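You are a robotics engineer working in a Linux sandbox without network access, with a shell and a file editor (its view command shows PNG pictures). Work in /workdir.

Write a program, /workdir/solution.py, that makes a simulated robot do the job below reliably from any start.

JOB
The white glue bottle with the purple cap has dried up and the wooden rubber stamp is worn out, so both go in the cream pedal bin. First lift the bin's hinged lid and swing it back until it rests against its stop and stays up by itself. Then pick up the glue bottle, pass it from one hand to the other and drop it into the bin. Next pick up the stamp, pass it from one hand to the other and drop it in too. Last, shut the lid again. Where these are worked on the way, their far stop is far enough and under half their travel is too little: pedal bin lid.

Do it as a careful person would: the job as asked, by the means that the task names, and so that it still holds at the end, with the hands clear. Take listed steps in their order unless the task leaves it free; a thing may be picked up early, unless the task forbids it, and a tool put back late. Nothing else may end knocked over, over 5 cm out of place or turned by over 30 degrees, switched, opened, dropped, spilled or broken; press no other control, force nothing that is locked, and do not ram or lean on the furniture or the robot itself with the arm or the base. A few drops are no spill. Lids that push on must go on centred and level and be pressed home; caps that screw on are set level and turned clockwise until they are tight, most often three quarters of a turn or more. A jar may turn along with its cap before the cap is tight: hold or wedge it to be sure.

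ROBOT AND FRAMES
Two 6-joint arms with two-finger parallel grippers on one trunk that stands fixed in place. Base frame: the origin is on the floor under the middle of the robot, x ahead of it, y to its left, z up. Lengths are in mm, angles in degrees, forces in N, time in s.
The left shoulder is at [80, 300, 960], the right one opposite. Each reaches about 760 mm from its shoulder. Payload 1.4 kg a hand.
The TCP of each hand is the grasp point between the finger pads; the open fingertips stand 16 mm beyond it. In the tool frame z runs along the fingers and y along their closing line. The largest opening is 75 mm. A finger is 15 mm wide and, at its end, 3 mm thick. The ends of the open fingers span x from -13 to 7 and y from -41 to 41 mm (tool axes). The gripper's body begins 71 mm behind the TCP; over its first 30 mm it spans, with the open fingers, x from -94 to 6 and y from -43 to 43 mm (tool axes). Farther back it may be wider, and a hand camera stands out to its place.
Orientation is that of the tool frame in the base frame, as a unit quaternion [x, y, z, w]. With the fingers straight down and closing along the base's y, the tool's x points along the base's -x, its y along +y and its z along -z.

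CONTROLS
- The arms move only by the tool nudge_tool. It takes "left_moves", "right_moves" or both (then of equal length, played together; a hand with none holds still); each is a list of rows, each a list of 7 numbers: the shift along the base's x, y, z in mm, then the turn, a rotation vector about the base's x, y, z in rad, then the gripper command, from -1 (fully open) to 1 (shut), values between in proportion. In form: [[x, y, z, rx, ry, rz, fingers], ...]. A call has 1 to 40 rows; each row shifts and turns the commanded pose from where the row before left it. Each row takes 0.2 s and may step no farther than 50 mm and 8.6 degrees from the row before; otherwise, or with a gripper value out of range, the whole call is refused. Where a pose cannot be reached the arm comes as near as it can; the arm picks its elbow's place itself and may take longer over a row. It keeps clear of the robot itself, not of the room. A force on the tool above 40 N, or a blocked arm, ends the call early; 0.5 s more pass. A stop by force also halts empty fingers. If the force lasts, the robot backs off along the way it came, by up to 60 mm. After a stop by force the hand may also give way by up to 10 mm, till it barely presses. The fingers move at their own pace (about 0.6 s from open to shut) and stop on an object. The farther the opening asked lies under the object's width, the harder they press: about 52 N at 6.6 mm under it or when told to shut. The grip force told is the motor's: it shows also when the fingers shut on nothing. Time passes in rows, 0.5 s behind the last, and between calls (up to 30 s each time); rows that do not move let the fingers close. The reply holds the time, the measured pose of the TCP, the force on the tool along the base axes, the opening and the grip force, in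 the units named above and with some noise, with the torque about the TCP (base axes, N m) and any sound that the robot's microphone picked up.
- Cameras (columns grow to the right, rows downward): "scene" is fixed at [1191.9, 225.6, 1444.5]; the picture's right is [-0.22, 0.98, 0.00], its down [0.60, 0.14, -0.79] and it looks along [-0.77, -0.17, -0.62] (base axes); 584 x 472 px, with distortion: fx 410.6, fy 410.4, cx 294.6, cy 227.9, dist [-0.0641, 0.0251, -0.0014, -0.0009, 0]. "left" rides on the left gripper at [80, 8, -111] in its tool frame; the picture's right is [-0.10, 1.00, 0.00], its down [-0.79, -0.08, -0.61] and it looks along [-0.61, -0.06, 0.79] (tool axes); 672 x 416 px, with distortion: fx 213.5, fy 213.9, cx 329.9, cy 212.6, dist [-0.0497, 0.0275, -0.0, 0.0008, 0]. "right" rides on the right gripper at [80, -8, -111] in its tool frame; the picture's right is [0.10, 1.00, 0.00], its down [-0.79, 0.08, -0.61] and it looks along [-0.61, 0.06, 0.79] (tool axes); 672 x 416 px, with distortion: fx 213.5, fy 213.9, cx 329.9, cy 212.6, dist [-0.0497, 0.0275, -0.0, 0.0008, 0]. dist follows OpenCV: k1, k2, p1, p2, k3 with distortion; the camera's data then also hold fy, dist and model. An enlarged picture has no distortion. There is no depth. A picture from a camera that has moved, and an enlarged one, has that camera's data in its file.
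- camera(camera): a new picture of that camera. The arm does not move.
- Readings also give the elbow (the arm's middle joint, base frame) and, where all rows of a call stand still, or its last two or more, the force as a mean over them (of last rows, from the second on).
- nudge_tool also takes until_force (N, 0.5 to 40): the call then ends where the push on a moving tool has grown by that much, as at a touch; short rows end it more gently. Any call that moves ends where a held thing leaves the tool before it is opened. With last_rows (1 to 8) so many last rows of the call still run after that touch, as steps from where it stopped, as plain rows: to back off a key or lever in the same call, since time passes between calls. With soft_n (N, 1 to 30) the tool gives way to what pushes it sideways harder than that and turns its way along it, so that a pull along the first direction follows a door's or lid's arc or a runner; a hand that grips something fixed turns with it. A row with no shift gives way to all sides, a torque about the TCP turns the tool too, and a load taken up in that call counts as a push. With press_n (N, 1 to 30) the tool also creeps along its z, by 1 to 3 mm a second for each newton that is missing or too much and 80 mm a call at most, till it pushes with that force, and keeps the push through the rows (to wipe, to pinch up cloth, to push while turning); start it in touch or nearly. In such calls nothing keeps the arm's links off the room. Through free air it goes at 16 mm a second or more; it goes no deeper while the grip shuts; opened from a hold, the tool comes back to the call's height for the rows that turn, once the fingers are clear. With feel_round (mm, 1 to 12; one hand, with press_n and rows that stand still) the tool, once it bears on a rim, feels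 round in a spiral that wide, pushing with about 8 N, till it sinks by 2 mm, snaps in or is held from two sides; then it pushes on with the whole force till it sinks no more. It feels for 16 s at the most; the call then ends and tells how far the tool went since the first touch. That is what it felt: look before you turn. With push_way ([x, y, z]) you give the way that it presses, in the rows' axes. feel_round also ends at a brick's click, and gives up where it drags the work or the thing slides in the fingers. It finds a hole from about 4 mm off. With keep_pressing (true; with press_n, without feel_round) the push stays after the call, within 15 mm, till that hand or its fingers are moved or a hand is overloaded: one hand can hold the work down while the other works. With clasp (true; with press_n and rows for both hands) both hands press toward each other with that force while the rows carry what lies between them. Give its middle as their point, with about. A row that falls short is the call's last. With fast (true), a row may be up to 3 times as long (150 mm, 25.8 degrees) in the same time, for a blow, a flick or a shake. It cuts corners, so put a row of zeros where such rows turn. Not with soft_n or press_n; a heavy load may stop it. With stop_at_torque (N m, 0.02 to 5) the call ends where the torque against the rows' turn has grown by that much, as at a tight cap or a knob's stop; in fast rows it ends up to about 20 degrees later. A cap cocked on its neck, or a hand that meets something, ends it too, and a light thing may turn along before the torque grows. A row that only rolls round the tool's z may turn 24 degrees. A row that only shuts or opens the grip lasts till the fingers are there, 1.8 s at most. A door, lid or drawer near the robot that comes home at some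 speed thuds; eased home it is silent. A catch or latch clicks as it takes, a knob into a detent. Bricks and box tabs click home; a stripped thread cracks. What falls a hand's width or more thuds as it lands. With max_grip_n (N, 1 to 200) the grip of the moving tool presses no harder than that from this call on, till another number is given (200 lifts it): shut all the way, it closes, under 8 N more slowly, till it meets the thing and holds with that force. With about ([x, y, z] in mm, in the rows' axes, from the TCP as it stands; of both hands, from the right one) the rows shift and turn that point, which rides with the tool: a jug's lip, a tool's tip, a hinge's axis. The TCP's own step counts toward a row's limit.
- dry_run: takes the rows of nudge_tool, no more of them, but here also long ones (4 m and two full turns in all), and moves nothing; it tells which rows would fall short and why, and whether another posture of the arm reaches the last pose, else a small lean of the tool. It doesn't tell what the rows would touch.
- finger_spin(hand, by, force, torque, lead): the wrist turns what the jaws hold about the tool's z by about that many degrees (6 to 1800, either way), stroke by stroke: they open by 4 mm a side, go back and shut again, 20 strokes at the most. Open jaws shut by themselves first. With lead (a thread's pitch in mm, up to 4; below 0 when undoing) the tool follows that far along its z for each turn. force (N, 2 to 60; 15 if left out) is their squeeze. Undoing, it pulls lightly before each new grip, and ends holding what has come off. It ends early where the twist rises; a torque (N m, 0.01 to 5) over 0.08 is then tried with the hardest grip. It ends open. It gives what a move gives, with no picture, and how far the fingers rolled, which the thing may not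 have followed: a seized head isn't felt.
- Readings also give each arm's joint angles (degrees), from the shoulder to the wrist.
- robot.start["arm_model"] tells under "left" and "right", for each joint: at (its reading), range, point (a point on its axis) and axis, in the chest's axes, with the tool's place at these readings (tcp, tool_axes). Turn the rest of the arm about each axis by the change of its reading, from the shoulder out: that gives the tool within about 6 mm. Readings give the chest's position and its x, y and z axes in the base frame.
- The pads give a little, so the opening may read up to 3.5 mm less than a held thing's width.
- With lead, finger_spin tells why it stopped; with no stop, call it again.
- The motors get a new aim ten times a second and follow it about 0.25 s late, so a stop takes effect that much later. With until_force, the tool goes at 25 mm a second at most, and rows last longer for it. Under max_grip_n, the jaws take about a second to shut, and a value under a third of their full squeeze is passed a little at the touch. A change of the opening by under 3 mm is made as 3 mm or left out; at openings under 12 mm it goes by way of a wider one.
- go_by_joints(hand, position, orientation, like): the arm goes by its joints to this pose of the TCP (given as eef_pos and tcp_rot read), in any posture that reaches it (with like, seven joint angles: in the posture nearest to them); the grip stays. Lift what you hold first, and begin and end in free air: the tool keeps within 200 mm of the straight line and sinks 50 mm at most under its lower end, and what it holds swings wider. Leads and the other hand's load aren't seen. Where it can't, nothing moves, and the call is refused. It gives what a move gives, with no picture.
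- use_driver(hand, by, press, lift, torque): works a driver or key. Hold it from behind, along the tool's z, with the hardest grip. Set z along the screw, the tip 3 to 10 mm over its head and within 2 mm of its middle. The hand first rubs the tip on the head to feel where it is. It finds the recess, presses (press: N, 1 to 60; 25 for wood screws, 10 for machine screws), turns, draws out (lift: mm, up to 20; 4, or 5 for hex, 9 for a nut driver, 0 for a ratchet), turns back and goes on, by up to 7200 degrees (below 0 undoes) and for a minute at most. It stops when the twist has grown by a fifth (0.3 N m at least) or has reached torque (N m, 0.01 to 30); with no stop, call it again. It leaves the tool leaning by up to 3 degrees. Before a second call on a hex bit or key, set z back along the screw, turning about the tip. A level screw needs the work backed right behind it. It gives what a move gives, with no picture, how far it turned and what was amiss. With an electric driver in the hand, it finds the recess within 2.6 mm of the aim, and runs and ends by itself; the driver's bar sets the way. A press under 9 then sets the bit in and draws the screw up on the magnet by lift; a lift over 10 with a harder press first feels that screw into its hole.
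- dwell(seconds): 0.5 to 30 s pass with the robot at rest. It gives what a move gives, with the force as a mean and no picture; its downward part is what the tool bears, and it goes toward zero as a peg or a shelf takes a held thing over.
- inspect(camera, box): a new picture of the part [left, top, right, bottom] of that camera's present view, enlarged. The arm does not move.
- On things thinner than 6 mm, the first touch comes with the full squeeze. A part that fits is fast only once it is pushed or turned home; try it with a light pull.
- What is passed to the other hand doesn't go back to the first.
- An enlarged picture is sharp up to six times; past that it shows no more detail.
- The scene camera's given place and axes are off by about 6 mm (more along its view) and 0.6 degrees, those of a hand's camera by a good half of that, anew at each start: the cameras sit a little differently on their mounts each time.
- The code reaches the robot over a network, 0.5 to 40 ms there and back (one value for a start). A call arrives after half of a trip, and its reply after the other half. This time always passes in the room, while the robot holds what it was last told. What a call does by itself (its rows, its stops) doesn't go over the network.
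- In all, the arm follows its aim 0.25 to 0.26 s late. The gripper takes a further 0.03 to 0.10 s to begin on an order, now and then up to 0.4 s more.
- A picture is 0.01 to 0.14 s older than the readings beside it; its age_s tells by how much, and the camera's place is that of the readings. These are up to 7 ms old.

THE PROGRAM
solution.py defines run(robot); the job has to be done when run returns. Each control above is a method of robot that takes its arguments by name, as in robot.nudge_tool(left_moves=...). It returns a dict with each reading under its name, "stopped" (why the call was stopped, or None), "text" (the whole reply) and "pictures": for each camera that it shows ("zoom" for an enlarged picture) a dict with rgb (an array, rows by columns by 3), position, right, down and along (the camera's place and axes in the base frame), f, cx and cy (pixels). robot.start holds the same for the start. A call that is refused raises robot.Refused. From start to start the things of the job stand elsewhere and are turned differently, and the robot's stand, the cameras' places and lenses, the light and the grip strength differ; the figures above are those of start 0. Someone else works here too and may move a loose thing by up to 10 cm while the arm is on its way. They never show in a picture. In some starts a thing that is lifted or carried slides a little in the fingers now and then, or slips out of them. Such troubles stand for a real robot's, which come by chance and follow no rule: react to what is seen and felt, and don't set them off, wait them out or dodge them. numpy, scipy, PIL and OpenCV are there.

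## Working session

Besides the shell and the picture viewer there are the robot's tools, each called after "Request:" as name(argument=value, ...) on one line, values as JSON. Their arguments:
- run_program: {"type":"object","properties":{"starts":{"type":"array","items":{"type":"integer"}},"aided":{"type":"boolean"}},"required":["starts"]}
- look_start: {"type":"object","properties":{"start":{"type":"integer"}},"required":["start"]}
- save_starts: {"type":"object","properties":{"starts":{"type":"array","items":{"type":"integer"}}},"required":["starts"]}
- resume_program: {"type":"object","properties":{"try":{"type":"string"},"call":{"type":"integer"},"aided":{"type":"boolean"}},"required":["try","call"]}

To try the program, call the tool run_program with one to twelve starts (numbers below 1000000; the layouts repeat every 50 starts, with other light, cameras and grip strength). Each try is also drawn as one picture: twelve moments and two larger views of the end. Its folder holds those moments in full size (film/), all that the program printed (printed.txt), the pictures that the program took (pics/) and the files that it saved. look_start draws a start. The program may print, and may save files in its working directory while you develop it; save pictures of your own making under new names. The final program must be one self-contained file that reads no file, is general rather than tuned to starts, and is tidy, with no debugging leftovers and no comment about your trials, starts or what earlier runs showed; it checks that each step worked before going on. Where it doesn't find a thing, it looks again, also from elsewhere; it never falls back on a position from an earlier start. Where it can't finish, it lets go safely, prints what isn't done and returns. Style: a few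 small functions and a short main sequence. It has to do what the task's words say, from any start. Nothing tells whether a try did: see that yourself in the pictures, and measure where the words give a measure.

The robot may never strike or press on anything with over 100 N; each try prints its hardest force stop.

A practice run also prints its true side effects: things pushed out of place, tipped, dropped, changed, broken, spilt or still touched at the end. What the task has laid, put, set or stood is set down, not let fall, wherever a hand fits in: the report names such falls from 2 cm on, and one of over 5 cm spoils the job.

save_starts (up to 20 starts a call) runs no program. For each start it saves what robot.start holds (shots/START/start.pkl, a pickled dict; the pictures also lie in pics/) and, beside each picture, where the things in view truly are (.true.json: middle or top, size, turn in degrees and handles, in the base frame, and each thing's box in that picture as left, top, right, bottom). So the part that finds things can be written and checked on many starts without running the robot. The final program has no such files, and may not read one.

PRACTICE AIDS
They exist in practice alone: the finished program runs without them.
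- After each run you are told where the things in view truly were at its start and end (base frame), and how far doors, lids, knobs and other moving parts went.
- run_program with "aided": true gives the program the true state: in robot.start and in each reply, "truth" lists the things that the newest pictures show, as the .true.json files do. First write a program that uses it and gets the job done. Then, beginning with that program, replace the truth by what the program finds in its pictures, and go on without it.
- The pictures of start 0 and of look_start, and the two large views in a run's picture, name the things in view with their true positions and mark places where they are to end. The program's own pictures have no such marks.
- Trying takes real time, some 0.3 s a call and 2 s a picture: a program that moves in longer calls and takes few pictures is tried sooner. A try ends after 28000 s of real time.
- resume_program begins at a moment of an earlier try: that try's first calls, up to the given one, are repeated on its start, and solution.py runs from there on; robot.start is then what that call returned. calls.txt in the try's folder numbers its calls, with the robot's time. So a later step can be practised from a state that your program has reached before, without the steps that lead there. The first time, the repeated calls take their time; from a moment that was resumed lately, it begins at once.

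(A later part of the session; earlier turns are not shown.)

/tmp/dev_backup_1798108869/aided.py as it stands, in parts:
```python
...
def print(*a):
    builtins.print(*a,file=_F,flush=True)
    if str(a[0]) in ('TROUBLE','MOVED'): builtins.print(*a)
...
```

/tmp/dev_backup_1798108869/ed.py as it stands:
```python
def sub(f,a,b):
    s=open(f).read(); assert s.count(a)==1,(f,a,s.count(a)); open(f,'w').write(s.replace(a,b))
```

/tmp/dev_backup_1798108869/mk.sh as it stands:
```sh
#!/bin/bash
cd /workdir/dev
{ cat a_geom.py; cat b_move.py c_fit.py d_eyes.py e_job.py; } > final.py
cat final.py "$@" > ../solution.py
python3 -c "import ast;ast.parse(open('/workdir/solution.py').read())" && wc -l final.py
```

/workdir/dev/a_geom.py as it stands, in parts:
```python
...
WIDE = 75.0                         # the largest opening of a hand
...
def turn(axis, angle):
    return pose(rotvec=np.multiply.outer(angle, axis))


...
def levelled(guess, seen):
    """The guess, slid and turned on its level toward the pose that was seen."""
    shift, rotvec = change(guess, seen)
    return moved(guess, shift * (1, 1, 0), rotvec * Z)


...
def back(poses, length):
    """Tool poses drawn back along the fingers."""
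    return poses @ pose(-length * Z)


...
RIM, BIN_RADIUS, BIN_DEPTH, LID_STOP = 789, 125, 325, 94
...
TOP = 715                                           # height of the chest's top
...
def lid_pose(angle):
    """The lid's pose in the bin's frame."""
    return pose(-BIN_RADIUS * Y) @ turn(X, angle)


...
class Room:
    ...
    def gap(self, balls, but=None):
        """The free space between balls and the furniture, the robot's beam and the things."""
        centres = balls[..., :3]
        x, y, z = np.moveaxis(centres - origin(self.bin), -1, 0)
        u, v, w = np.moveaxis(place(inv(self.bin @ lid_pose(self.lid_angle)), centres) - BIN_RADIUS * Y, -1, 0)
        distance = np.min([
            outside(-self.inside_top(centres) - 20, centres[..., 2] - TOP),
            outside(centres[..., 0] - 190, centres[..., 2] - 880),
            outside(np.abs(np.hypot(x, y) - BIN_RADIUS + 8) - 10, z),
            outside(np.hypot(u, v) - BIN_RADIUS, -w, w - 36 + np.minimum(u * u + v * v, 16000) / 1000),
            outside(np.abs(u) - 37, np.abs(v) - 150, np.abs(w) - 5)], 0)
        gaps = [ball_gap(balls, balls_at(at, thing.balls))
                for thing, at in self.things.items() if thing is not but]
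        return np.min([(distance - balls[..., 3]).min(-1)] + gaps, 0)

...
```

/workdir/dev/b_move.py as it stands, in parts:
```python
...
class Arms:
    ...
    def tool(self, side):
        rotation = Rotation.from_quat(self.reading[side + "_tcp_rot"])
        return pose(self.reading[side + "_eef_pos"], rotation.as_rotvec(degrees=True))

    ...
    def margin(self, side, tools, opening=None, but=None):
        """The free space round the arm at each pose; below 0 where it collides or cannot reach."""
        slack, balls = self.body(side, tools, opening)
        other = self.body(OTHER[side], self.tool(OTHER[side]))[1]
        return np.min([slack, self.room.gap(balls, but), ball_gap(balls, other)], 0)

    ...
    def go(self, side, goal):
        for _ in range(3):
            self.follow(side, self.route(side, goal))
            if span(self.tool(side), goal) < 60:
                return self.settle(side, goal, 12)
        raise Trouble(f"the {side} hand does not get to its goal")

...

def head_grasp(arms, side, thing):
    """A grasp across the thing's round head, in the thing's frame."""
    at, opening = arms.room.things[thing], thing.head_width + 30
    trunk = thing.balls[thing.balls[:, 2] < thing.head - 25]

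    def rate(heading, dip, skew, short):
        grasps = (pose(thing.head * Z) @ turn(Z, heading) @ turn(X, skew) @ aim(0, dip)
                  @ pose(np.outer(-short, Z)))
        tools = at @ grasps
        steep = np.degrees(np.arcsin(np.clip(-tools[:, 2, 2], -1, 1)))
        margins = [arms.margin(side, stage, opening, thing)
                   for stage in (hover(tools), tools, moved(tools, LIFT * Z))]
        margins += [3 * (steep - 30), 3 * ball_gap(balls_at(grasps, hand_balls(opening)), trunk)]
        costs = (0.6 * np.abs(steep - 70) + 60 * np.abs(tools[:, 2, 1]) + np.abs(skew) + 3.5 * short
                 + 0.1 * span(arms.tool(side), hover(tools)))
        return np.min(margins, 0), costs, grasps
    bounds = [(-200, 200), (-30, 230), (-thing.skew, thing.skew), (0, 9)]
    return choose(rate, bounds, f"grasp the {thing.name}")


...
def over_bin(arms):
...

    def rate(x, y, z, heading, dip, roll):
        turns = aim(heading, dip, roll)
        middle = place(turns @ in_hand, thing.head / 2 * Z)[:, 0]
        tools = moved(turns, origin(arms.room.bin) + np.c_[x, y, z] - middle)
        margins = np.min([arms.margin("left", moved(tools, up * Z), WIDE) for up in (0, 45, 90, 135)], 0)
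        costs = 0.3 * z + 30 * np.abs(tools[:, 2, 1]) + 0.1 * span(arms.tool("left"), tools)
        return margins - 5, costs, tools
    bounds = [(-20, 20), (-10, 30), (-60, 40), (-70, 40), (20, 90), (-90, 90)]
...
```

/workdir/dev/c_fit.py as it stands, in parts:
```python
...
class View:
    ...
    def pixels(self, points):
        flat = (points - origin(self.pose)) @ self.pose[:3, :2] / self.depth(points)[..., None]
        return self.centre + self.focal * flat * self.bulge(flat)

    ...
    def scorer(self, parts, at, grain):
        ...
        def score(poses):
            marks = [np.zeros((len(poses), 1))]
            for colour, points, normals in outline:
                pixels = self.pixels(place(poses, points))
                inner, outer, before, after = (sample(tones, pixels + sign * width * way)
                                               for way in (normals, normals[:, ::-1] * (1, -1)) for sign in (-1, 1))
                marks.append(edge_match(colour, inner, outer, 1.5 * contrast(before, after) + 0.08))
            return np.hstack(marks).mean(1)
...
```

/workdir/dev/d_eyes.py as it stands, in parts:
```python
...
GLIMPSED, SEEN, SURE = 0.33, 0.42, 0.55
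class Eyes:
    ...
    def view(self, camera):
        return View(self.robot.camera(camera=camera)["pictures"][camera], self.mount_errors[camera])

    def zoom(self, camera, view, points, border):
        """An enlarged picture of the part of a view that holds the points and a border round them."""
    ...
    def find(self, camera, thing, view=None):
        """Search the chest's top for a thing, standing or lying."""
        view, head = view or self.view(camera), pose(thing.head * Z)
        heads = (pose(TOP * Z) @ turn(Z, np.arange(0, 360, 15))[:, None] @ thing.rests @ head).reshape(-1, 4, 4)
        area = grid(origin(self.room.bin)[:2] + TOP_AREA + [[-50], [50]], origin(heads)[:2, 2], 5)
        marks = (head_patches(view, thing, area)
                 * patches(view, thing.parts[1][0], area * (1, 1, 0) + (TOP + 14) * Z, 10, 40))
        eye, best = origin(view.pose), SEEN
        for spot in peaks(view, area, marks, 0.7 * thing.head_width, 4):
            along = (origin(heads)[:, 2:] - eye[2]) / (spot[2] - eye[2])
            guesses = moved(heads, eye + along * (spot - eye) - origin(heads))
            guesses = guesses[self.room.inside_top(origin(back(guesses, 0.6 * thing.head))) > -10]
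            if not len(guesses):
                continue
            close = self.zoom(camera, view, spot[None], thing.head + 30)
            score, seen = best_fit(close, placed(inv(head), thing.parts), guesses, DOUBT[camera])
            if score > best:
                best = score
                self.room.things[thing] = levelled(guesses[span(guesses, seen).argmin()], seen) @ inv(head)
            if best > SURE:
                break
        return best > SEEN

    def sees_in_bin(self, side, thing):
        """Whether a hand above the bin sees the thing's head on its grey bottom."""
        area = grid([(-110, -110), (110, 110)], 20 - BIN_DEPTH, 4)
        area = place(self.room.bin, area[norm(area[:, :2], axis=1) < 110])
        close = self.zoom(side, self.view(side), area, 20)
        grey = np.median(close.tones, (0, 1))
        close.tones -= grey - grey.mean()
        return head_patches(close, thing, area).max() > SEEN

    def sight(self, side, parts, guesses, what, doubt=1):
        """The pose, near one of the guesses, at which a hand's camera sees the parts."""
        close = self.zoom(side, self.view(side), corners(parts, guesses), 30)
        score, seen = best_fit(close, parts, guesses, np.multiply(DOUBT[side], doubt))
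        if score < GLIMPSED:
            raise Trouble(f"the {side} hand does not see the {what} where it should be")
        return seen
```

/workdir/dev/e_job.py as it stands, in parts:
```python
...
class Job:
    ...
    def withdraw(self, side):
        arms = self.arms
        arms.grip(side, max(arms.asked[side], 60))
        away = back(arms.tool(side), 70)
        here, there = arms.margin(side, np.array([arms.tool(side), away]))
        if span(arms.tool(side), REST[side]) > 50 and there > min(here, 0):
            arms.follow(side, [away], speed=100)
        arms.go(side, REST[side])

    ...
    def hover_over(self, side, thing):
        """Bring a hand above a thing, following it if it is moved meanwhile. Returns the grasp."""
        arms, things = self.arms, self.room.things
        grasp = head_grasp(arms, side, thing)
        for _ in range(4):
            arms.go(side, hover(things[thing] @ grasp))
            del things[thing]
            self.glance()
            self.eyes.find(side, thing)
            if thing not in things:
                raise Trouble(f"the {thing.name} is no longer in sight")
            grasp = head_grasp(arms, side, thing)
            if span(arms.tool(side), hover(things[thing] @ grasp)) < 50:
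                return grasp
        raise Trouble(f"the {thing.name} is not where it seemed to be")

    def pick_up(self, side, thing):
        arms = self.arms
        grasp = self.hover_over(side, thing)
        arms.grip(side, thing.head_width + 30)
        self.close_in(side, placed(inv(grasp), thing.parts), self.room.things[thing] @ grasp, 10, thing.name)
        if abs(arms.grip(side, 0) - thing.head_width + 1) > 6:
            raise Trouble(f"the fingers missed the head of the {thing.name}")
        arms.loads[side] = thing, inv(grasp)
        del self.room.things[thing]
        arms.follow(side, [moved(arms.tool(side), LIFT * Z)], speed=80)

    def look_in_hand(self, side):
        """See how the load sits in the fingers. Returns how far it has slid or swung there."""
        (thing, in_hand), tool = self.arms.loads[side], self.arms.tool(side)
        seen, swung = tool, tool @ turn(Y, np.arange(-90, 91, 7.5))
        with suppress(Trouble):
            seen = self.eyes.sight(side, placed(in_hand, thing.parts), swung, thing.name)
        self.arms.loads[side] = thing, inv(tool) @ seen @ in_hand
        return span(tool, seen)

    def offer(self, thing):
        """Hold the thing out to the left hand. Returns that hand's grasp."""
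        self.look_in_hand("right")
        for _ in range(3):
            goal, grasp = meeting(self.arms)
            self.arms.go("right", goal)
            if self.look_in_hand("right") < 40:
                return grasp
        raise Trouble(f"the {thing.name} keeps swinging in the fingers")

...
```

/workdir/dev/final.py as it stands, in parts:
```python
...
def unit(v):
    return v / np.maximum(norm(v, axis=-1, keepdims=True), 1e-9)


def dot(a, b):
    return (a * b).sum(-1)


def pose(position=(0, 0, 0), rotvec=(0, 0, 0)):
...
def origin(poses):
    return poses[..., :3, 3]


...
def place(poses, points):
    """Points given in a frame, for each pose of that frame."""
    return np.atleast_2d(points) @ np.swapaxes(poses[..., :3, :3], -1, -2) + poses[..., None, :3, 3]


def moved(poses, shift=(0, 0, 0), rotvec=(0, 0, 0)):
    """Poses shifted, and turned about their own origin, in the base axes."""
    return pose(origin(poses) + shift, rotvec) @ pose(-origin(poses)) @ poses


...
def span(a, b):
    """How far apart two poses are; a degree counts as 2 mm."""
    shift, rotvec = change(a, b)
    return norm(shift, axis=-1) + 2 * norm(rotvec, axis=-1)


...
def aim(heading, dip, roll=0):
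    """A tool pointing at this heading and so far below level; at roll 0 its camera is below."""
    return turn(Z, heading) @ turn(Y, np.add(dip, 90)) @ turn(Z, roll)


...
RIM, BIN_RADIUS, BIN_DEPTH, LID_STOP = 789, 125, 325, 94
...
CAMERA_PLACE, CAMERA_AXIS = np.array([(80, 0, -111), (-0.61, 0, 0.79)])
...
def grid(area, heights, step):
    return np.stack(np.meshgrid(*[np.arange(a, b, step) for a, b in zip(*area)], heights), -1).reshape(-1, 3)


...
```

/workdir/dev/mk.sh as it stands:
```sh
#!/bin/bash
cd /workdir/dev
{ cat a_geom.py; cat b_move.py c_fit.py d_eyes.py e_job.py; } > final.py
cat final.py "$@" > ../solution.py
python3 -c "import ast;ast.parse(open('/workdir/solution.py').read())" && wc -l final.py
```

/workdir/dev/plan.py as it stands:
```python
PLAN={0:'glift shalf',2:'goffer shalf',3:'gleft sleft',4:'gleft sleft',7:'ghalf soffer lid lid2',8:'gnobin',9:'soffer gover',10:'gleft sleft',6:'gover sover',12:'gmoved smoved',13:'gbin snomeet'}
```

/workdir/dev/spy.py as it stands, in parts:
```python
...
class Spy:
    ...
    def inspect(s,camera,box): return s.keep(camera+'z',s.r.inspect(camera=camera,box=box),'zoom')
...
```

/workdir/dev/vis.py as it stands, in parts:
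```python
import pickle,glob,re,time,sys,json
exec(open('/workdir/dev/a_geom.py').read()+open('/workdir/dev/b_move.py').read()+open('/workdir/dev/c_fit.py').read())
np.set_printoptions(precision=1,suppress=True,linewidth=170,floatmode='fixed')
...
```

View /workdir/view/a.png

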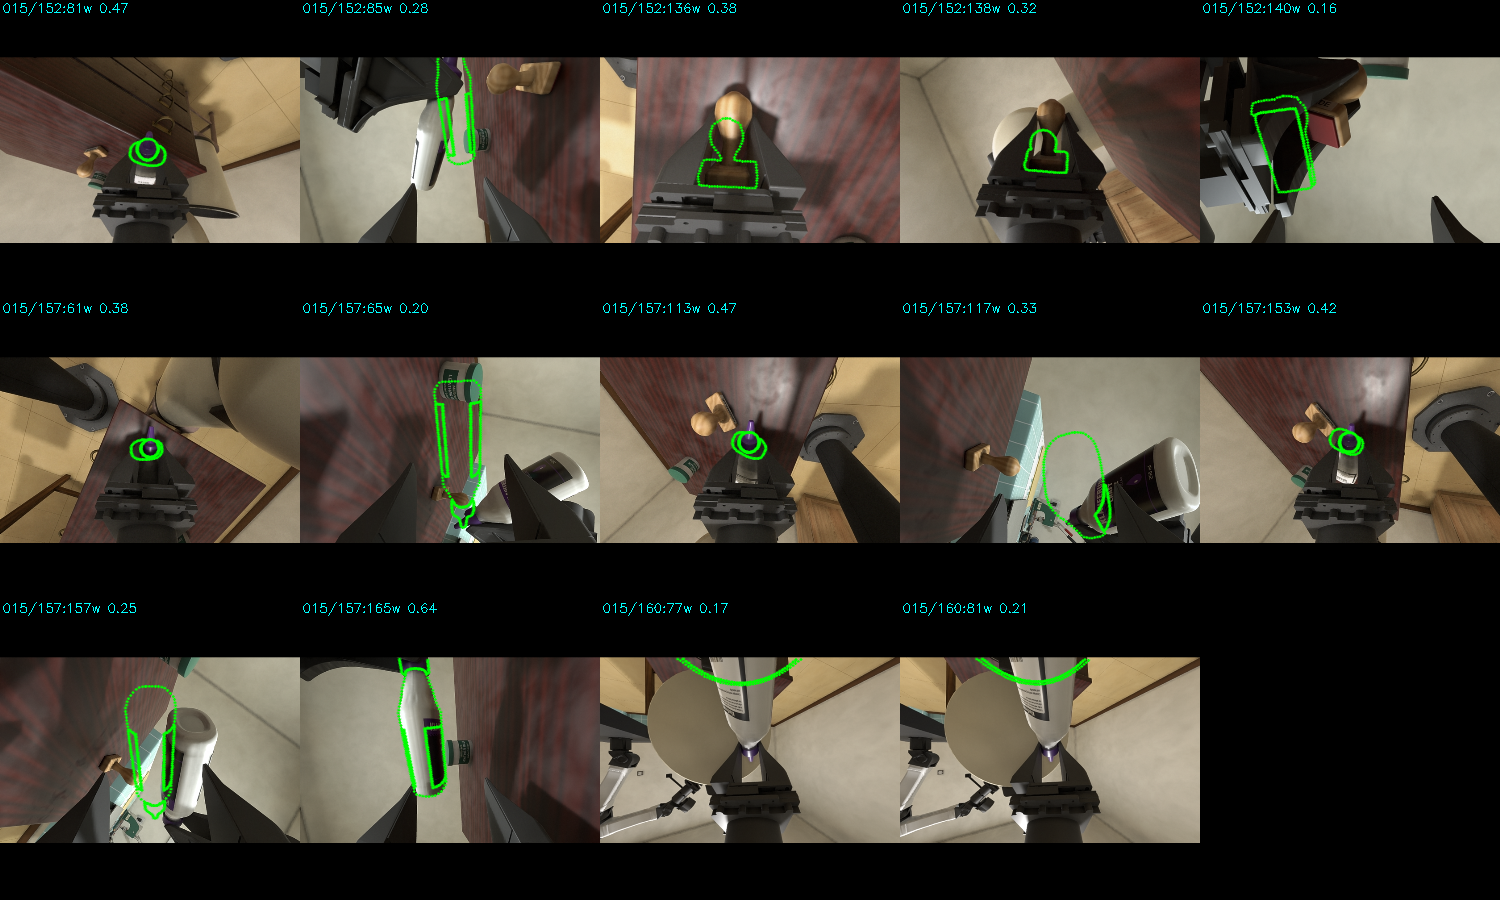

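```bash
cd /workdir/dev && cat > /tmp/e4.py <<'EOF'
import sys; sys.path.insert(0,'/workdir/dev')
from ed import sub
sub('d_eyes.py','''        area = grid([(-110, -110), (110, 110)], 20 - BIN_DEPTH, 4)
        area = place(self.room.bin, area[norm(area[:, :2], axis=1) < 110])
        close = self.zoom(side, self.view(side), area, 20)
''','''        area = grid([(-150, -150), (150, 150)], 20 - BIN_DEPTH, 4)
        area = place(self.room.bin, area[norm(area[:, :2], axis=1) < 150])
        close = self.zoom(side, self.view(side), area, 0)
''')
sub('d_eyes.py','def sight(self, side, parts, guesses, what, doubt=1):','def sight(self, side, parts, guesses, what, doubt=1, enough=GLIMPSED):')
sub('d_eyes.py','if score < GLIMPSED:','if score < enough:')
sub('e_job.py','swung, thing.name)','swung, thing.name, enough=0.5)')
sub('b_move.py','''def head_grasp(''','''def facing(tools, point):
    """The cosine of the angle by which a hand's camera looks past a point."""
    return unit(place(inv(tools), point)[:, 0] - CAMERA_PLACE) @ CAMERA_AXIS


def head_grasp(''')
sub('b_move.py','''        costs = 0.3 * z + 30 * np.abs(tools[:, 2, 1]) + 0.1 * span(arms.tool("left"), tools)
''','''        costs = (0.3 * z + 30 * np.abs(tools[:, 2, 1]) + 0.1 * span(arms.tool("left"), tools)
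                 - 300 * np.minimum(facing(moved(tools, 135 * Z), origin(arms.room.bin)), 0.85))
''')
sub('b_move.py','''    def rate(x, y, z, heading, dip, roll):
        eye = np.c_[x, y, z]
        tools = pose(origin(arms.room.bin) + eye) @ aim(heading, dip, roll) @ pose(-CAMERA_PLACE)
        facing = dot(tools[:, :3, :3] @ CAMERA_AXIS, unit(-BIN_DEPTH * Z - eye))
        return arms.margin("left", tools), -500 * np.minimum(facing, 0.93) + 0.1 * np.abs(roll), tools
''','''    mouth = origin(arms.room.bin)

    def rate(x, y, z, heading, dip, roll):
        tools = pose(mouth + np.c_[x, y, z]) @ aim(heading, dip, roll) @ pose(-CAMERA_PLACE)
        costs = 0.1 * np.abs(roll) - 500 * np.minimum(facing(tools, mouth - BIN_DEPTH * Z), 0.93)
        return arms.margin("left", tools), costs, tools
''')
sub('e_job.py','''        self.look_in_hand("right")
        for _ in range(3):''','''        for _ in range(3):''')
sub('e_job.py','''LIFT * Z)], speed=80)
''','''LIFT * Z)], speed=80)
        self.look_in_hand(side)
''')
EOF
python3 /tmp/e4.py; grep -A22 -m1 ' set_down' ../runs/015_start160/dbg.txt | sed 's/  */ /g' | cut -c1-130; echo; grep -B22 -m1 'FIT 136' ../runs/015_start152/dbg.txt | sed 's/  */ /g' | cut -c1-150; echo; grep -B12 'TROUBLE the glue bottle slipped' ../runs/015_start152/dbg.txt | tail -13 | sed 's/  */ /g' | cut -c1-170;  grep -B12 'TROUBLE the glue bottle slipped' ../runs/015_start157/dbg.txt | tail -8 | sed 's/  */ /g' | cut -c1-170
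```

```text
 set_down
 135 left 30 t 236.9 [307.6, -213.7, 798.0] F [-6.7, 6.8, 1.1] gap 28.9 60.4 50.7 
 136 left 13 t 240.0 [319.5, -243.8, 769.5] F [-1.7, 2.7, 2.8] gap 28.7 60.4 50.9 
 withdraw left
 137 left 2 t 241.3 [319.7, -244.3, 770.4] F [-1.2, 0.1, 0.1] gap 59.8 60.4 0.0 ["left hand out of reach, approached as far as the
 138 left 7 t 243.3 [334.7, -185.2, 790.1] F [2.9, -3.5, -2.1] gap 59.8 60.4 0.1 
 139 left 25 t 249.2 [328.3, 381.4, 1013.0] F [-1.7, -2.8, -3.3] gap 59.8 60.4 0.2 
 find_bin scene
FIT 83 find_bin scene 0.63 0/1 [0.1 1.3 1.1] [-0.1 0. 0.4] 1.9
FIT 83 find_bin scene 0.54 8/10 [-0.1 -1.7 0.7] [-0.6 0.1 -0. ] 0.8
BIN True [504.7 267. 789. ] 1.9 93.4 true [489.0, 268.0, 612.0] -179.0 94.0
 find scene glue bottle
FIT 85 find scene glue bottle 0.51 39/48 [12.9 3.5 -5.7] [0.5 0.1 0.6] 1.4
FIT 86 find scene glue bottle 0.51 41/50 [ 1.1 22.2 -2.4] [ 0.5 -0.3 0.8] 1.4
FIT 87 find scene glue bottle 0.52 39/48 [ 8.1 -20. 0.2] [ 0.6 -0.3 0.9] 1.5
FOUND scene glue bottle [ 395.3 -283. 736. ] tilt 90 err [19.3 -5. 0. ] 0 90
 find scene stamp
FIT 88 find scene stamp 0.26 28/48 [-13.1 -25.5 6.1] [ 0.7 -0.7 -1. ] 1.2
FIT 89 find scene stamp 0.17 1/22 [-5.3 -2.5 2.9] [ 0. -0.1 1.3] 0.9
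FIT 90 find scene stamp 0.18 25/72 [-10. -1.2 -3.3] [0. 0.3 6.6] 1.1
FIT 91 find scene stamp 0.33 37/54 [ -9.7 -12.5 -2.1] [ 0.2 -0.3 -4.6] 1.1
MISSED scene stamp [361.0, -116.0, 754.0]
 find scene glue jar

 find right stamp
FIT 127 find right stamp 0.52 40/72 [-1.4 0.4 8.9] [3.7 0.7 7.1] 1.3
FIT 128 find right stamp 0.22 33/50 [ -2.9 -11.6 13.5] [-0.7 -1. -0. ] 1.2
FIT 129 find right stamp 0.24 1/2 [ 6.8 2. -16. ] [-1.1 -0.7 1.1] 0.9
FIT 130 find right stamp 0.36 60/72 [-15.3 13.3 -2.5] [3.8 3.8 5.5] 0.9
FOUND right stamp [ 555.1 -122.4 730. ] tilt 90 err [ 0.1 5.6 -1. ] 2 89
 219 right 2 t 346.5 [551.4, -131.5, 809.9] F [3.7, -0.3, -0.1] gap 60.5 62.6 0.0 
 close_in right 10 stamp
FIT 132 close_in right 10 stamp 0.53 0/1 [ 1.6 -0.7 8.4] [1. 3.2 0.1] 0.9
 222 right 8 t 349.7 [550.8, -108.4, 757.1] F [-12.0, -2.4, 3.5] gap 60.5 62.6 0.0 
FIT 134 close_in right 10 stamp 0.6 0/1 [-2.6 2.4 -6.7] [-0.8 -1.8 -1. ] 0.9
 225 right 6 t 352.4 [558.7, -95.1, 744.4] F [7.7, 1.4, 1.4] gap 60.5 62.6 0.6 
 226 right 5 t 353.9 [544.5, -105.2, 734.6] F [3.1, 0.5, 2.6] gap 60.5 62.6 0.7 
 227 right 1 t 354.7 [544.1, -105.4, 734.8] F [-8.3, -1.0, 2.6] gap 60.5 62.6 0.6 
 228 right 1 t 355.4 [543.3, -105.4, 735.0] F [-7.6, -0.8, 2.6] gap 60.5 62.6 0.2 
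 229 right 1 t 356.6 [544.3, -104.1, 735.5] F [6.0, 0.9, 1.1] gap 60.5 61.6 0.1 
LAG 2 5 16.0 2.8
TRUEINTOOL stamp [-17. -0.3 -9.1]
 230 right 2 t 358.2 [543.8, -103.7, 734.0] F [0.8, 0.2, 1.8] gap 60.5 29.7 53.6 
 231 right 6 t 360.0 [535.5, -106.5, 761.1] F [0.1, 0.2, -2.2] gap 60.5 29.7 53.4 
 pass_over stamp
 look_in_hand right
FIT 136 look_in_hand right 0.38 14/25 [ -1.9 -20.1 -10.8] [-0.2 -2.8 -7.1] 0.8

FIT 54 find right glue bottle 0.61 18/22 [-3.7 -1.9 5.5] [ 0.8 -2.5 -5.7] 1.4
FOUND right glue bottle [ 461.3 -171. 736. ] tilt 90 err [2.3 5. 0. ] 2 90
 84 right 2 t 144.3 [385.0, -201.3, 808.1] F [-2.5, -1.4, 1.1] gap 60.2 60.5 0.1 
 close_in right 10 glue bottle
FIT 56 close_in right 10 glue bottle 0.61 0/1 [0.7 0.5 5.2] [ 0.4 -2.9 0.7] 1.7
 87 right 8 t 148.2 [409.9, -195.5, 751.1] F [-3.0, -0.3, 1.4] gap 60.2 60.5 0.1 
FIT 58 close_in right 10 glue bottle 0.6 0/1 [-1.6 -0.8 -1.3] [ 0.3 0.5 -0.9] 1.7
 90 right 5 t 151.5 [410.6, -193.5, 739.4] F [-1.8, -0.2, 1.6] gap 60.2 60.5 0.0 
LAG 2 1 1.0 0.6
TRUEINTOOL glue bottle [-46.1 -4. 22.8]
 91 right 2 t 152.8 [411.4, -192.9, 739.5] F [-2.4, -1.7, 1.6] gap 60.2 29.0 54.1 
 92 right 6 t 154.9 [409.0, -194.0, 776.0] F [0.1, -0.3, -0.2] gap 60.2 0.0 40.7 stopped in row 6 (right hand): the held thing left the tool; the commanded pose is now th
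TROUBLE the glue bottle slipped out of the right hand
 155 right 8 t 256.0 [453.5, -352.7, 757.3] F [-2.8, -0.3, 1.8] gap 74.8 59.5 0.2 
FIT 94 close_in right 10 glue bottle 0.52 0/1 [ 2.4 -1.2 -1. ] [ 2.2 -0.5 0.2] 1.2
 158 right 5 t 258.9 [460.8, -355.8, 746.3] F [-4.8, 1.0, 0.7] gap 74.8 59.5 0.0 
LAG 2 1 1.0 1.0
TRUEINTOOL glue bottle [-56.8 0.3 12.7]
 159 right 2 t 260.4 [462.1, -356.0, 746.7] F [-4.0, 0.1, 0.3] gap 74.8 28.1 54.1 
 160 right 6 t 262.1 [460.8, -356.5, 764.6] F [0.5, 0.1, 0.3] gap 74.8 0.0 41.6 stopped in row 4 (right hand): the held thing left the tool; the commanded pose is now the
TROUBLE the glue bottle slipped out of the right hand
```

```bash
cd /workdir/dev && ./mk.sh && awk 'length>106{print FILENAME":"FNR": "length": "$0}' a_geom.py b_move.py c_fit.py d_eyes.py e_job.py; python3 -m pyflakes final.py 2>&1 | head; python3 - <<'EOF'
import ast,re
s=open('final.py').read(); t=ast.parse(s)
names=[n.name for n in ast.walk(t) if isinstance(n,(ast.FunctionDef,ast.ClassDef))]+re.findall(r'\b[A-Z_]{3,}\b',s)
print([n for n in set(names) if len(re.findall(r'\b'+n+r'\b',s))<2])
print(sorted([(n.end_lineno-n.lineno+1,n.name) for n in ast.walk(t) if isinstance(n,ast.FunctionDef)])[-8:])
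EOF
```

```text
1071 final.py
a_geom.py:281: 111:         u, v, w = np.moveaxis(place(inv(self.bin @ lid_pose(self.lid_angle)), centres) - BIN_RADIUS * Y, -1, 0)
b_move.py:41: 108:             return (self.margin(side, tools) > np.minimum(wanted, (at_ends - 3 + away / 8).min(-1))).all(-1)
b_move.py:64: 110:         rows = np.c_[steps[:, :3], np.radians(steps[:, 3:]), np.clip(1 - 2 * openings / WIDE, -1, 1)].tolist()
b_move.py:191: 107:         stages = [("right", giver), ("right", back(giver, 70)), ("left", taker), ("left", back(taker, 80))]
b_move.py:200: 108:     bounds = [(330, 650), (-250, 100), (70, 260), (-110, 110), (-110, 110), (-200, 200), (0, 1), (-200, 20)]
c_fit.py:73: 109:         front = np.flatnonzero(dot(np.cross(faces[:, 2] - faces[:, 0], faces[:, 3] - faces[:, 1]), rays) < 0)
c_fit.py:101: 116:                                                for way in (normals, normals[:, ::-1] * (1, -1)) for sign in (-1, 1))
c_fit.py:164: 109:     return np.stack(np.meshgrid(*[np.arange(a, b, step) for a, b in zip(*area)], heights), -1).reshape(-1, 3)
d_eyes.py:25: 111:         reply = self.robot.inspect(camera=camera, box=np.r_[middle - half, middle + half].astype(int).tolist())
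d_eyes.py:37: 109:             ends = [np.argwhere(labels == labels[row, column])[:30, ::-1].mean(0) for row, column in nearest]
d_eyes.py:72: 112:         heads = (pose(TOP * Z) @ turn(Z, np.arange(0, 360, 15))[:, None] @ thing.rests @ head).reshape(-1, 4, 4)
d_eyes.py:87: 107:                 self.room.things[thing] = levelled(guesses[span(guesses, seen).argmin()], seen) @ inv(head)
e_job.py:146: 109:         self.close_in(side, placed(inv(grasp), thing.parts), self.room.things[thing] @ grasp, 10, thing.name)
python3.13: No module named pyflakes
['CHAIN_APPROX_NONE', 'run', 'MORPH_OPEN', 'INTER_LINEAR', 'RETR_EXTERNAL', 'BORDER_REPLICATE']
[(18, 'find_bin'), (18, 'head_grasp'), (19, 'attempt'), (22, 'find'), (22, 'outline'), (23, 'meeting'), (24, 'route'), (27, 'posture')]
```

```bash
cd /workdir/dev && cat > /tmp/e5.py <<'EOF'
import sys; sys.path.insert(0,'/workdir/dev')
from ed import sub
sub('a_geom.py','''        centres = balls[..., :3]
''','''        centres, lid = balls[..., :3], self.bin @ lid_pose(self.lid_angle) @ pose(BIN_RADIUS * Y)
''')
sub('a_geom.py','place(inv(self.bin @ lid_pose(self.lid_angle)), centres) - BIN_RADIUS * Y, -1, 0)','place(inv(lid), centres), -1, 0)')
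sub('b_move.py','''            return (self.margin(side, tools) > np.minimum(wanted, (at_ends - 3 + away / 8).min(-1))).all(-1)
''','''            needed = np.minimum(wanted, (at_ends - 3 + away / 8).min(-1))
            return (self.margin(side, tools) > needed).all(-1)
''')
sub('b_move.py','''        rows = np.c_[steps[:, :3], np.radians(steps[:, 3:]), np.clip(1 - 2 * openings / WIDE, -1, 1)].tolist()
''','''        fingers = np.clip(1 - 2 * openings / WIDE, -1, 1)
        rows = np.c_[steps[:, :3], np.radians(steps[:, 3:]), fingers].tolist()
''')
sub('b_move.py','''("right", back(giver, 70)), ("left", taker)''','''("right", back(giver, 70)),
                  ("left", taker)''')
sub('b_move.py','''(-110, 110), (-200, 200), (0, 1), (-200, 20)]''','''(-110, 110), (-200, 200),
              (0, 1), (-200, 20)]''')
sub('c_fit.py','''        front = np.flatnonzero(dot(np.cross(faces[:, 2] - faces[:, 0], faces[:, 3] - faces[:, 1]), rays) < 0)
''','''        outward = np.cross(faces[:, 2] - faces[:, 0], faces[:, 3] - faces[:, 1])
        front = np.flatnonzero(dot(outward, rays) < 0)
''')
sub('c_fit.py','''                pixels = self.pixels(place(poses, points))
''','''                pixels, tangents = self.pixels(place(poses, points)), normals[:, ::-1] * (1, -1)
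''')
sub('c_fit.py','for way in (normals, normals[:, ::-1] * (1, -1))','for way in (normals, tangents)')
sub('c_fit.py','''    return np.stack(np.meshgrid(*[np.arange(a, b, step) for a, b in zip(*area)], heights), -1).reshape(-1, 3)
''','''    xs, ys = (np.arange(low, high, step) for low, high in zip(*area))
    return np.stack(np.meshgrid(xs, ys, heights), -1).reshape(-1, 3)
''')
sub('d_eyes.py','''        reply = self.robot.inspect(camera=camera, box=np.r_[middle - half, middle + half].astype(int).tolist())
''','''        box = np.r_[middle - half, middle + half].astype(int).tolist()
        reply = self.robot.inspect(camera=camera, box=box)
''')
sub('d_eyes.py','''labels[row, column])[:30, ::-1].mean(0) for row, column in nearest]''','''labels[tuple(spot)])[:30, ::-1].mean(0) for spot in nearest]''')
sub('d_eyes.py','''        heads = (pose(TOP * Z) @ turn(Z, np.arange(0, 360, 15))[:, None] @ thing.rests @ head).reshape(-1, 4, 4)
''','''        yaws = pose(TOP * Z) @ turn(Z, np.arange(0, 360, 15))
        heads = (yaws[:, None] @ thing.rests @ head).reshape(-1, 4, 4)
''')
sub('d_eyes.py','''                best = score
                self.room.things[thing] = levelled(guesses[span(guesses, seen).argmin()], seen) @ inv(head)
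''','''                best, guess = score, guesses[span(guesses, seen).argmin()]
                self.room.things[thing] = levelled(guess, seen) @ inv(head)
''')
sub('e_job.py','''        arms = self.arms
        grasp = self.hover_over(side, thing)''','''        arms, things = self.arms, self.room.things
        grasp = self.hover_over(side, thing)''')
sub('e_job.py','thing.parts), self.room.things[thing] @ grasp, 10','thing.parts), things[thing] @ grasp, 10')
sub('e_job.py','        del self.room.things[thing]\n','        del things[thing]\n')
EOF
python3 /tmp/e5.py; echo "PLAN={2:'goffer shalf',7:'ghalf slift lid lid2',9:'slift gover',10:'gleft sleft',5:'glift sover',14:'ghalf sleft',16:'goffer soffer',18:'sleft'}" > plan.py; ./mk.sh spy.py layouts.py plan.py fault.py
```

```text
1079 final.py
```

Request:
run_program(starts=[152,157,159,160,155,164,166,168], aided=true)

```text
start 152: the program ran to its end; ended at 389 s after 255 calls; force stops 0; side effects: none; picture: runs/016_start152/film.png
truly, at the start (base frame, mm): pedal bin lid middle [590.0, 171.0, 803.0], turned to -0.0 degrees (shut 0.0, open 94.0); glue bottle middle [657.0, -170.0, 802.0], turned -61.0 degrees; rubber stamp middle [533.0, -291.0, 754.0], turned -35.0 degrees; top chest drawer middle [581.0, -319.0, 608.0], slid to 0.0 (shut 0.0, open 290.0); glue jar lid middle [720.0, -260.0, 767.0], turned -90.0 degrees; glue jar middle [720.0, -260.0, 742.0], turned -90.0 degrees; pedal bin middle [590.0, 170.0, 612.0], turned 180.0 degrees
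truly, at the end (base frame, mm): pedal bin lid middle [590.0, 172.0, 803.0], turned to -0.0 degrees (shut 0.0, open 94.0); glue jar lid middle [720.0, -260.0, 767.0], turned -90.0 degrees
truly, parts that move: pedal bin lid turns from 0 (shut) to 94 (open) degrees: -0 at the start, -0 to 94 on the way, -0 at the end; top chest drawer slides from 0 (shut) to 290 (open) mm: 0 at the start, 0 to 0 on the way, 0 at the end; pedal turns from 0 (shut) to 6 (open) degrees: -0 at the start, -0 to -0 on the way, -0 at the end; second chest drawer slides from 0 (shut) to 290 (open) mm: 0 at the start, 0 to 0 on the way, 0 at the end
Trouble: the glue bottle slipped out of the right hand.
Trouble: the stamp slipped out of the right hand.
Trouble: the fingers missed the head of the stamp.
The glue bottle and the stamp are in the bin and its lid is shut.

start 157: the program ran to its end; ended at 335 s after 215 calls; force stops 0; side effects: none; picture: runs/016_start157/film.png
truly, at the start (base frame, mm): pedal bin lid middle [540.0, 221.0, 803.0], turned to -0.0 degrees (shut 0.0, open 94.0); glue bottle middle [539.0, -228.0, 802.0], turned 110.0 degrees; rubber stamp middle [519.0, -380.0, 754.0], turned -64.0 degrees; top chest drawer middle [531.0, -269.0, 608.0], slid to 0.0 (shut 0.0, open 290.0); glue jar lid middle [670.0, -210.0, 767.0], turned -90.0 degrees; glue jar middle [670.0, -210.0, 742.0], turned -90.0 degrees; pedal bin middle [540.0, 220.0, 612.0], turned 180.0 degrees; pedal middle [540.0, 370.0, 479.0], turned to -0.0 degrees (shut 0.0, open 6.0); second chest drawer middle [531.0, -269.0, 465.0], slid to 0.0 (shut 0.0, open 290.0)
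truly, at the end (base frame, mm): pedal bin lid middle [539.0, 220.0, 803.0], turned to -0.0 degrees (shut 0.0, open 94.0); glue jar lid middle [670.0, -210.0, 767.0], turned -90.0 degrees
truly, parts that move: pedal bin lid turns from 0 (shut) to 94 (open) degrees: -0 at the start, -0 to 94 on the way, -0 at the end; top chest drawer slides from 0 (shut) to 290 (open) mm: 0 at the start, 0 to 0 on the way, 0 at the end; pedal turns from 0 (shut) to 6 (open) degrees: -0 at the start, -0 to -0 on the way, -0 at the end; second chest drawer slides from 0 (shut) to 290 (open) mm: 0 at the start, 0 to 0 on the way, 0 at the end
Trouble: the glue bottle slipped out of the right hand.
Trouble: the stamp slipped out of the right hand.
The glue bottle and the stamp are in the bin and its lid is shut.

start 159: the program ran to its end; ended at 561 s after 443 calls; force stops 0; side effects: rubber stamp on the floor; picture: runs/016_start159/film.png
truly, at the start (base frame, mm): pedal bin lid middle [540.0, 221.0, 803.0], turned to -0.0 degrees (shut 0.0, open 94.0); glue bottle middle [626.0, -82.0, 802.0], turned -149.0 degrees; rubber stamp middle [426.0, -146.0, 754.0], turned -69.0 degrees; top chest drawer middle [531.0, -269.0, 608.0], slid to 0.0 (shut 0.0, open 290.0); glue jar lid middle [670.0, -210.0, 767.0], turned -90.0 degrees; glue jar middle [670.0, -210.0, 742.0], turned -90.0 degrees; pedal bin middle [540.0, 220.0, 612.0], turned 180.0 degrees; pedal middle [540.0, 370.0, 479.0], turned to -0.0 degrees (shut 0.0, open 6.0); second chest drawer middle [531.0, -269.0, 465.0], slid to 0.0 (shut 0.0, open 290.0)
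truly, at the end (base frame, mm): pedal bin lid middle [540.0, 72.0, 914.0], turned to 94.0 degrees (shut 0.0, open 94.0); glue bottle middle [566.0, 249.0, 485.0], turned 40.0 degrees; bin top [540.0, 220.0, 464.0], turned -180.0 degrees; glue jar lid middle [670.0, -210.0, 767.0], turned -90.0 degrees; glue jar middle [670.0, -210.0, 742.0], turned -90.0 degrees
truly, parts that move: pedal bin lid turns from 0 (shut) to 94 (open) degrees: -0 at the start, -0 to 94 on the way, 94 at the end; top chest drawer slides from 0 (shut) to 290 (open) mm: 0 at the start, 0 to 0 on the way, 0 at the end; pedal turns from 0 (shut) to 6 (open) degrees: -0 at the start, -0 to -0 on the way, -0 at the end; second chest drawer slides from 0 (shut) to 290 (open) mm: 0 at the start, 0 to 0 on the way, 0 at the end
Trouble: the glue bottle slipped out of the left hand.
Trouble: the stamp slipped out of the right hand.
Trouble: the stamp is not on the chest.
Trouble: the stamp is not on the chest.
Trouble: the stamp is not on the chest.
Trouble: the stamp is not on the chest.
Trouble: the stamp is not on the chest.
Trouble: the stamp is not on the chest.
Trouble: the stamp is not on the chest.
Trouble: the stamp is not on the chest.
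Trouble: the stamp is not on the chest.
Not done: throw the stamp away, shut the lid.

start 160: the program ran to its end; ended at 269 s after 212 calls; force stops 0; side effects: none; picture: runs/016_start160/film.png
truly, at the start (base frame, mm): pedal bin lid middle [490.0, 271.0, 803.0], turned to -0.0 degrees (shut 0.0, open 94.0); glue bottle middle [396.0, -4.0, 802.0], turned -139.0 degrees; rubber stamp middle [361.0, -116.0, 754.0], turned 69.0 degrees; glue jar lid middle [620.0, -160.0, 767.0], turned -90.0 degrees; top chest drawer middle [481.0, -219.0, 608.0], slid to 0.0 (shut 0.0, open 290.0); glue jar middle [620.0, -160.0, 742.0], turned -90.0 degrees; pedal bin middle [490.0, 270.0, 612.0], turned 180.0 degrees; pedal middle [490.0, 420.0, 479.0], turned to -0.0 degrees (shut 0.0, open 6.0); second chest drawer middle [481.0, -219.0, 465.0], slid to 0.0 (shut 0.0, open 290.0)
truly, at the end (base frame, mm): pedal bin lid middle [493.0, 119.0, 914.0], turned to 94.0 degrees (shut 0.0, open 94.0); glue bottle middle [417.0, -222.0, 736.0], turned 176.0 degrees; rubber stamp middle [361.0, -116.0, 754.0], turned 69.0 degrees; glue jar lid middle [620.0, -160.0, 767.0], turned -90.0 degrees; glue jar middle [620.0, -160.0, 742.0], turned -90.0 degrees
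truly, parts that move: pedal bin lid turns from 0 (shut) to 94 (open) degrees: -0 at the start, -0 to 94 on the way, 94 at the end; top chest drawer slides from 0 (shut) to 290 (open) mm: 0 at the start, 0 to 0 on the way, 0 at the end; pedal turns from 0 (shut) to 6 (open) degrees: -0 at the start, -0 to -0 on the way, -0 at the end; second chest drawer slides from 0 (shut) to 290 (open) mm: 0 at the start, 0 to 0 on the way, 0 at the end
Trouble: the glue bottle slipped out of the left hand.
Trouble: no room to grasp the glue bottle.
Trouble: no room to grasp the glue bottle.
Trouble: no room to grasp the glue bottle.
Trouble: no room to grasp the glue bottle.
Trouble: no room to grasp the glue bottle.
Trouble: no room to grasp the glue bottle.
Trouble: no room to grasp the glue bottle.
Trouble: no room to grasp the glue bottle.
Trouble: no room to grasp the glue bottle.
Not done: throw the glue bottle away, throw the stamp away, shut the lid.

start 155: the program ran to its end; ended at 336 s after 225 calls; force stops 0; side effects: none; picture: runs/016_start155/film.png
truly, at the start (base frame, mm): pedal bin lid middle [490.0, 171.0, 803.0], turned to -0.0 degrees (shut 0.0, open 94.0); glue bottle middle [377.0, -280.0, 802.0], turned -85.0 degrees; rubber stamp middle [464.0, -448.0, 754.0], turned -163.0 degrees; glue jar lid middle [620.0, -260.0, 767.0], turned -90.0 degrees; glue jar middle [620.0, -260.0, 742.0], turned -90.0 degrees; top chest drawer middle [481.0, -319.0, 608.0], slid to 0.0 (shut 0.0, open 290.0); pedal bin middle [490.0, 170.0, 612.0], turned 180.0 degrees; pedal middle [490.0, 320.0, 479.0], turned to -0.0 degrees (shut 0.0, open 6.0); second chest drawer middle [481.0, -319.0, 465.0], slid to 0.0 (shut 0.0, open 290.0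)
truly, at the end (base frame, mm): pedal bin lid middle [491.0, 171.0, 803.0], turned to -0.0 degrees (shut 0.0, open 94.0); glue jar lid middle [620.0, -260.0, 767.0], turned -90.0 degrees; glue jar middle [620.0, -260.0, 742.0], turned -90.0 degrees
truly, parts that move: pedal bin lid turns from 0 (shut) to 94 (open) degrees: -0 at the start, -0 to 94 on the way, -0 at the end; top chest drawer slides from 0 (shut) to 290 (open) mm: 0 at the start, 0 to 0 on the way, 0 at the end; pedal turns from 0 (shut) to 6 (open) degrees: -0 at the start, -0 to -0 on the way, -0 at the end; second chest drawer slides from 0 (shut) to 290 (open) mm: 0 at the start, 0 to 0 on the way, 0 at the end
Trouble: the glue bottle slipped out of the right hand.
Trouble: the stamp slipped out of the left hand.
The glue bottle and the stamp are in the bin and its lid is shut.

start 164: the program ran to its end; ended at 383 s after 295 calls; force stops 0; side effects: none; picture: runs/016_start164/film.png
truly, at the start (base frame, mm): pedal bin lid middle [490.0, 221.0, 803.0], turned to -0.0 degrees (shut 0.0, open 94.0); glue bottle middle [397.0, -215.0, 802.0], turned 162.0 degrees; rubber stamp middle [518.0, -196.0, 754.0], turned -65.0 degrees; glue jar lid middle [620.0, -210.0, 767.0], turned -90.0 degrees; glue jar middle [620.0, -210.0, 742.0], turned -90.0 degrees; top chest drawer middle [481.0, -269.0, 608.0], slid to 0.0 (shut 0.0, open 290.0); pedal bin middle [490.0, 220.0, 612.0], turned 180.0 degrees; pedal middle [490.0, 370.0, 479.0], turned to -0.0 degrees (shut 0.0, open 6.0); second chest drawer middle [481.0, -269.0, 465.0], slid to 0.0 (shut 0.0, open 290.0)
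truly, at the end (base frame, mm): pedal bin lid middle [491.0, 71.0, 914.0], turned to 94.0 degrees (shut 0.0, open 94.0); rubber stamp middle [500.0, -183.0, 731.0], turned -140.0 degrees; glue jar lid middle [620.0, -210.0, 767.0], turned -90.0 degrees; glue jar middle [620.0, -210.0, 742.0], turned -90.0 degrees
truly, parts that move: pedal bin lid turns from 0 (shut) to 94 (open) degrees: -0 at the start, -0 to 94 on the way, 94 at the end; top chest drawer slides from 0 (shut) to 290 (open) mm: 0 at the start, 0 to 0 on the way, 0 at the end; pedal turns from 0 (shut) to 6 (open) degrees: -0 at the start, -0 to -0 on the way, -0 at the end; second chest drawer slides from 0 (shut) to 290 (open) mm: 0 at the start, 0 to 0 on the way, 0 at the end
Trouble: the glue bottle slipped out of the right hand.
Trouble: the stamp slipped out of the left hand.
Trouble: no room to grasp the stamp.
Trouble: no room to grasp the stamp.
Trouble: no room to grasp the stamp.
Trouble: no room to grasp the stamp.
Trouble: no room to grasp the stamp.
Trouble: no room to grasp the stamp.
Trouble: no room to grasp the stamp.
Trouble: no room to grasp the stamp.
Trouble: no room to grasp the stamp.
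Not done: throw the stamp away, shut the lid.

start 166: the program ran to its end; ended at 419 s after 276 calls; force stops 0; side effects: none; picture: runs/016_start166/film.png
truly, at the start (base frame, mm): pedal bin lid middle [490.0, 221.0, 803.0], turned to -0.0 degrees (shut 0.0, open 94.0); glue bottle middle [550.0, -85.0, 802.0], turned 94.0 degrees; rubber stamp middle [536.0, -163.0, 754.0], turned 163.0 degrees; glue jar lid middle [620.0, -210.0, 767.0], turned -90.0 degrees; glue jar middle [620.0, -210.0, 742.0], turned -90.0 degrees; top chest drawer middle [481.0, -269.0, 608.0], slid to 0.0 (shut 0.0, open 290.0); pedal bin middle [490.0, 220.0, 612.0], turned 180.0 degrees; pedal middle [490.0, 370.0, 479.0], turned to -0.0 degrees (shut 0.0, open 6.0); second chest drawer middle [481.0, -269.0, 465.0], slid to 0.0 (shut 0.0, open 290.0)
truly, at the end (base frame, mm): pedal bin lid middle [489.0, 220.0, 803.0], turned to -0.0 degrees (shut 0.0, open 94.0); glue jar lid middle [620.0, -210.0, 767.0], turned -90.0 degrees; glue jar middle [620.0, -210.0, 742.0], turned -90.0 degrees
truly, parts that move: pedal bin lid turns from 0 (shut) to 94 (open) degrees: -0 at the start, -0 to 94 on the way, -0 at the end; top chest drawer slides from 0 (shut) to 290 (open) mm: 0 at the start, 0 to 0 on the way, 0 at the end; pedal turns from 0 (shut) to 6 (open) degrees: -0 at the start, -0 to -0 on the way, -0 at the end; second chest drawer slides from 0 (shut) to 290 (open) mm: 0 at the start, 0 to 0 on the way, 0 at the end
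Trouble: the glue bottle slipped out of the right hand.
Trouble: the stamp slipped out of the right hand.
Trouble: the stamp is no longer in sight.
The glue bottle and the stamp are in the bin and its lid is shut.

start 168: the program ran to its end; ended at 310 s after 198 calls; force stops 0; side effects: none; picture: runs/016_start168/film.png
truly, at the start (base frame, mm): pedal bin lid middle [490.0, 221.0, 803.0], turned to -0.0 degrees (shut 0.0, open 94.0); glue bottle middle [538.0, -141.0, 802.0], turned -41.0 degrees; rubber stamp middle [485.0, -314.0, 754.0], turned 93.0 degrees; glue jar lid middle [620.0, -210.0, 767.0], turned -90.0 degrees; glue jar middle [620.0, -210.0, 742.0], turned -90.0 degrees; top chest drawer middle [481.0, -269.0, 608.0], slid to 0.0 (shut 0.0, open 290.0); pedal bin middle [490.0, 220.0, 612.0], turned 180.0 degrees; pedal middle [490.0, 370.0, 479.0], turned to -0.0 degrees (shut 0.0, open 6.0); second chest drawer middle [481.0, -269.0, 465.0], slid to 0.0 (shut 0.0, open 290.0)
truly, at the end (base frame, mm): pedal bin lid middle [493.0, 223.0, 803.0], turned to -0.0 degrees (shut 0.0, open 94.0); glue jar lid middle [620.0, -210.0, 767.0], turned -90.0 degrees; glue jar middle [620.0, -210.0, 742.0], turned -90.0 degrees
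truly, parts that move: pedal bin lid turns from 0 (shut) to 94 (open) degrees: -0 at the start, -0 to 94 on the way, -0 at the end; top chest drawer slides from 0 (shut) to 290 (open) mm: 0 at the start, 0 to 0 on the way, 0 at the end; pedal turns from 0 (shut) to 6 (open) degrees: -0 at the start, -0 to -0 on the way, -0 at the end; second chest drawer slides from 0 (shut) to 290 (open) mm: 0 at the start, 0 to 0 on the way, 0 at the end
Trouble: the stamp slipped out of the left hand.
The glue bottle and the stamp are in the bin and its lid is shut.
```

```bash
cd /workdir/dev && ./mk.sh && cmp final.py ../solution.py && grep -n -i -E 'truth|pickle|open\(|dbg' ../solution.py
```

```text
1079 final.py
418:    def ease_open(self, side, opening):
950:                self.arms.ease_open("left", 40)
```

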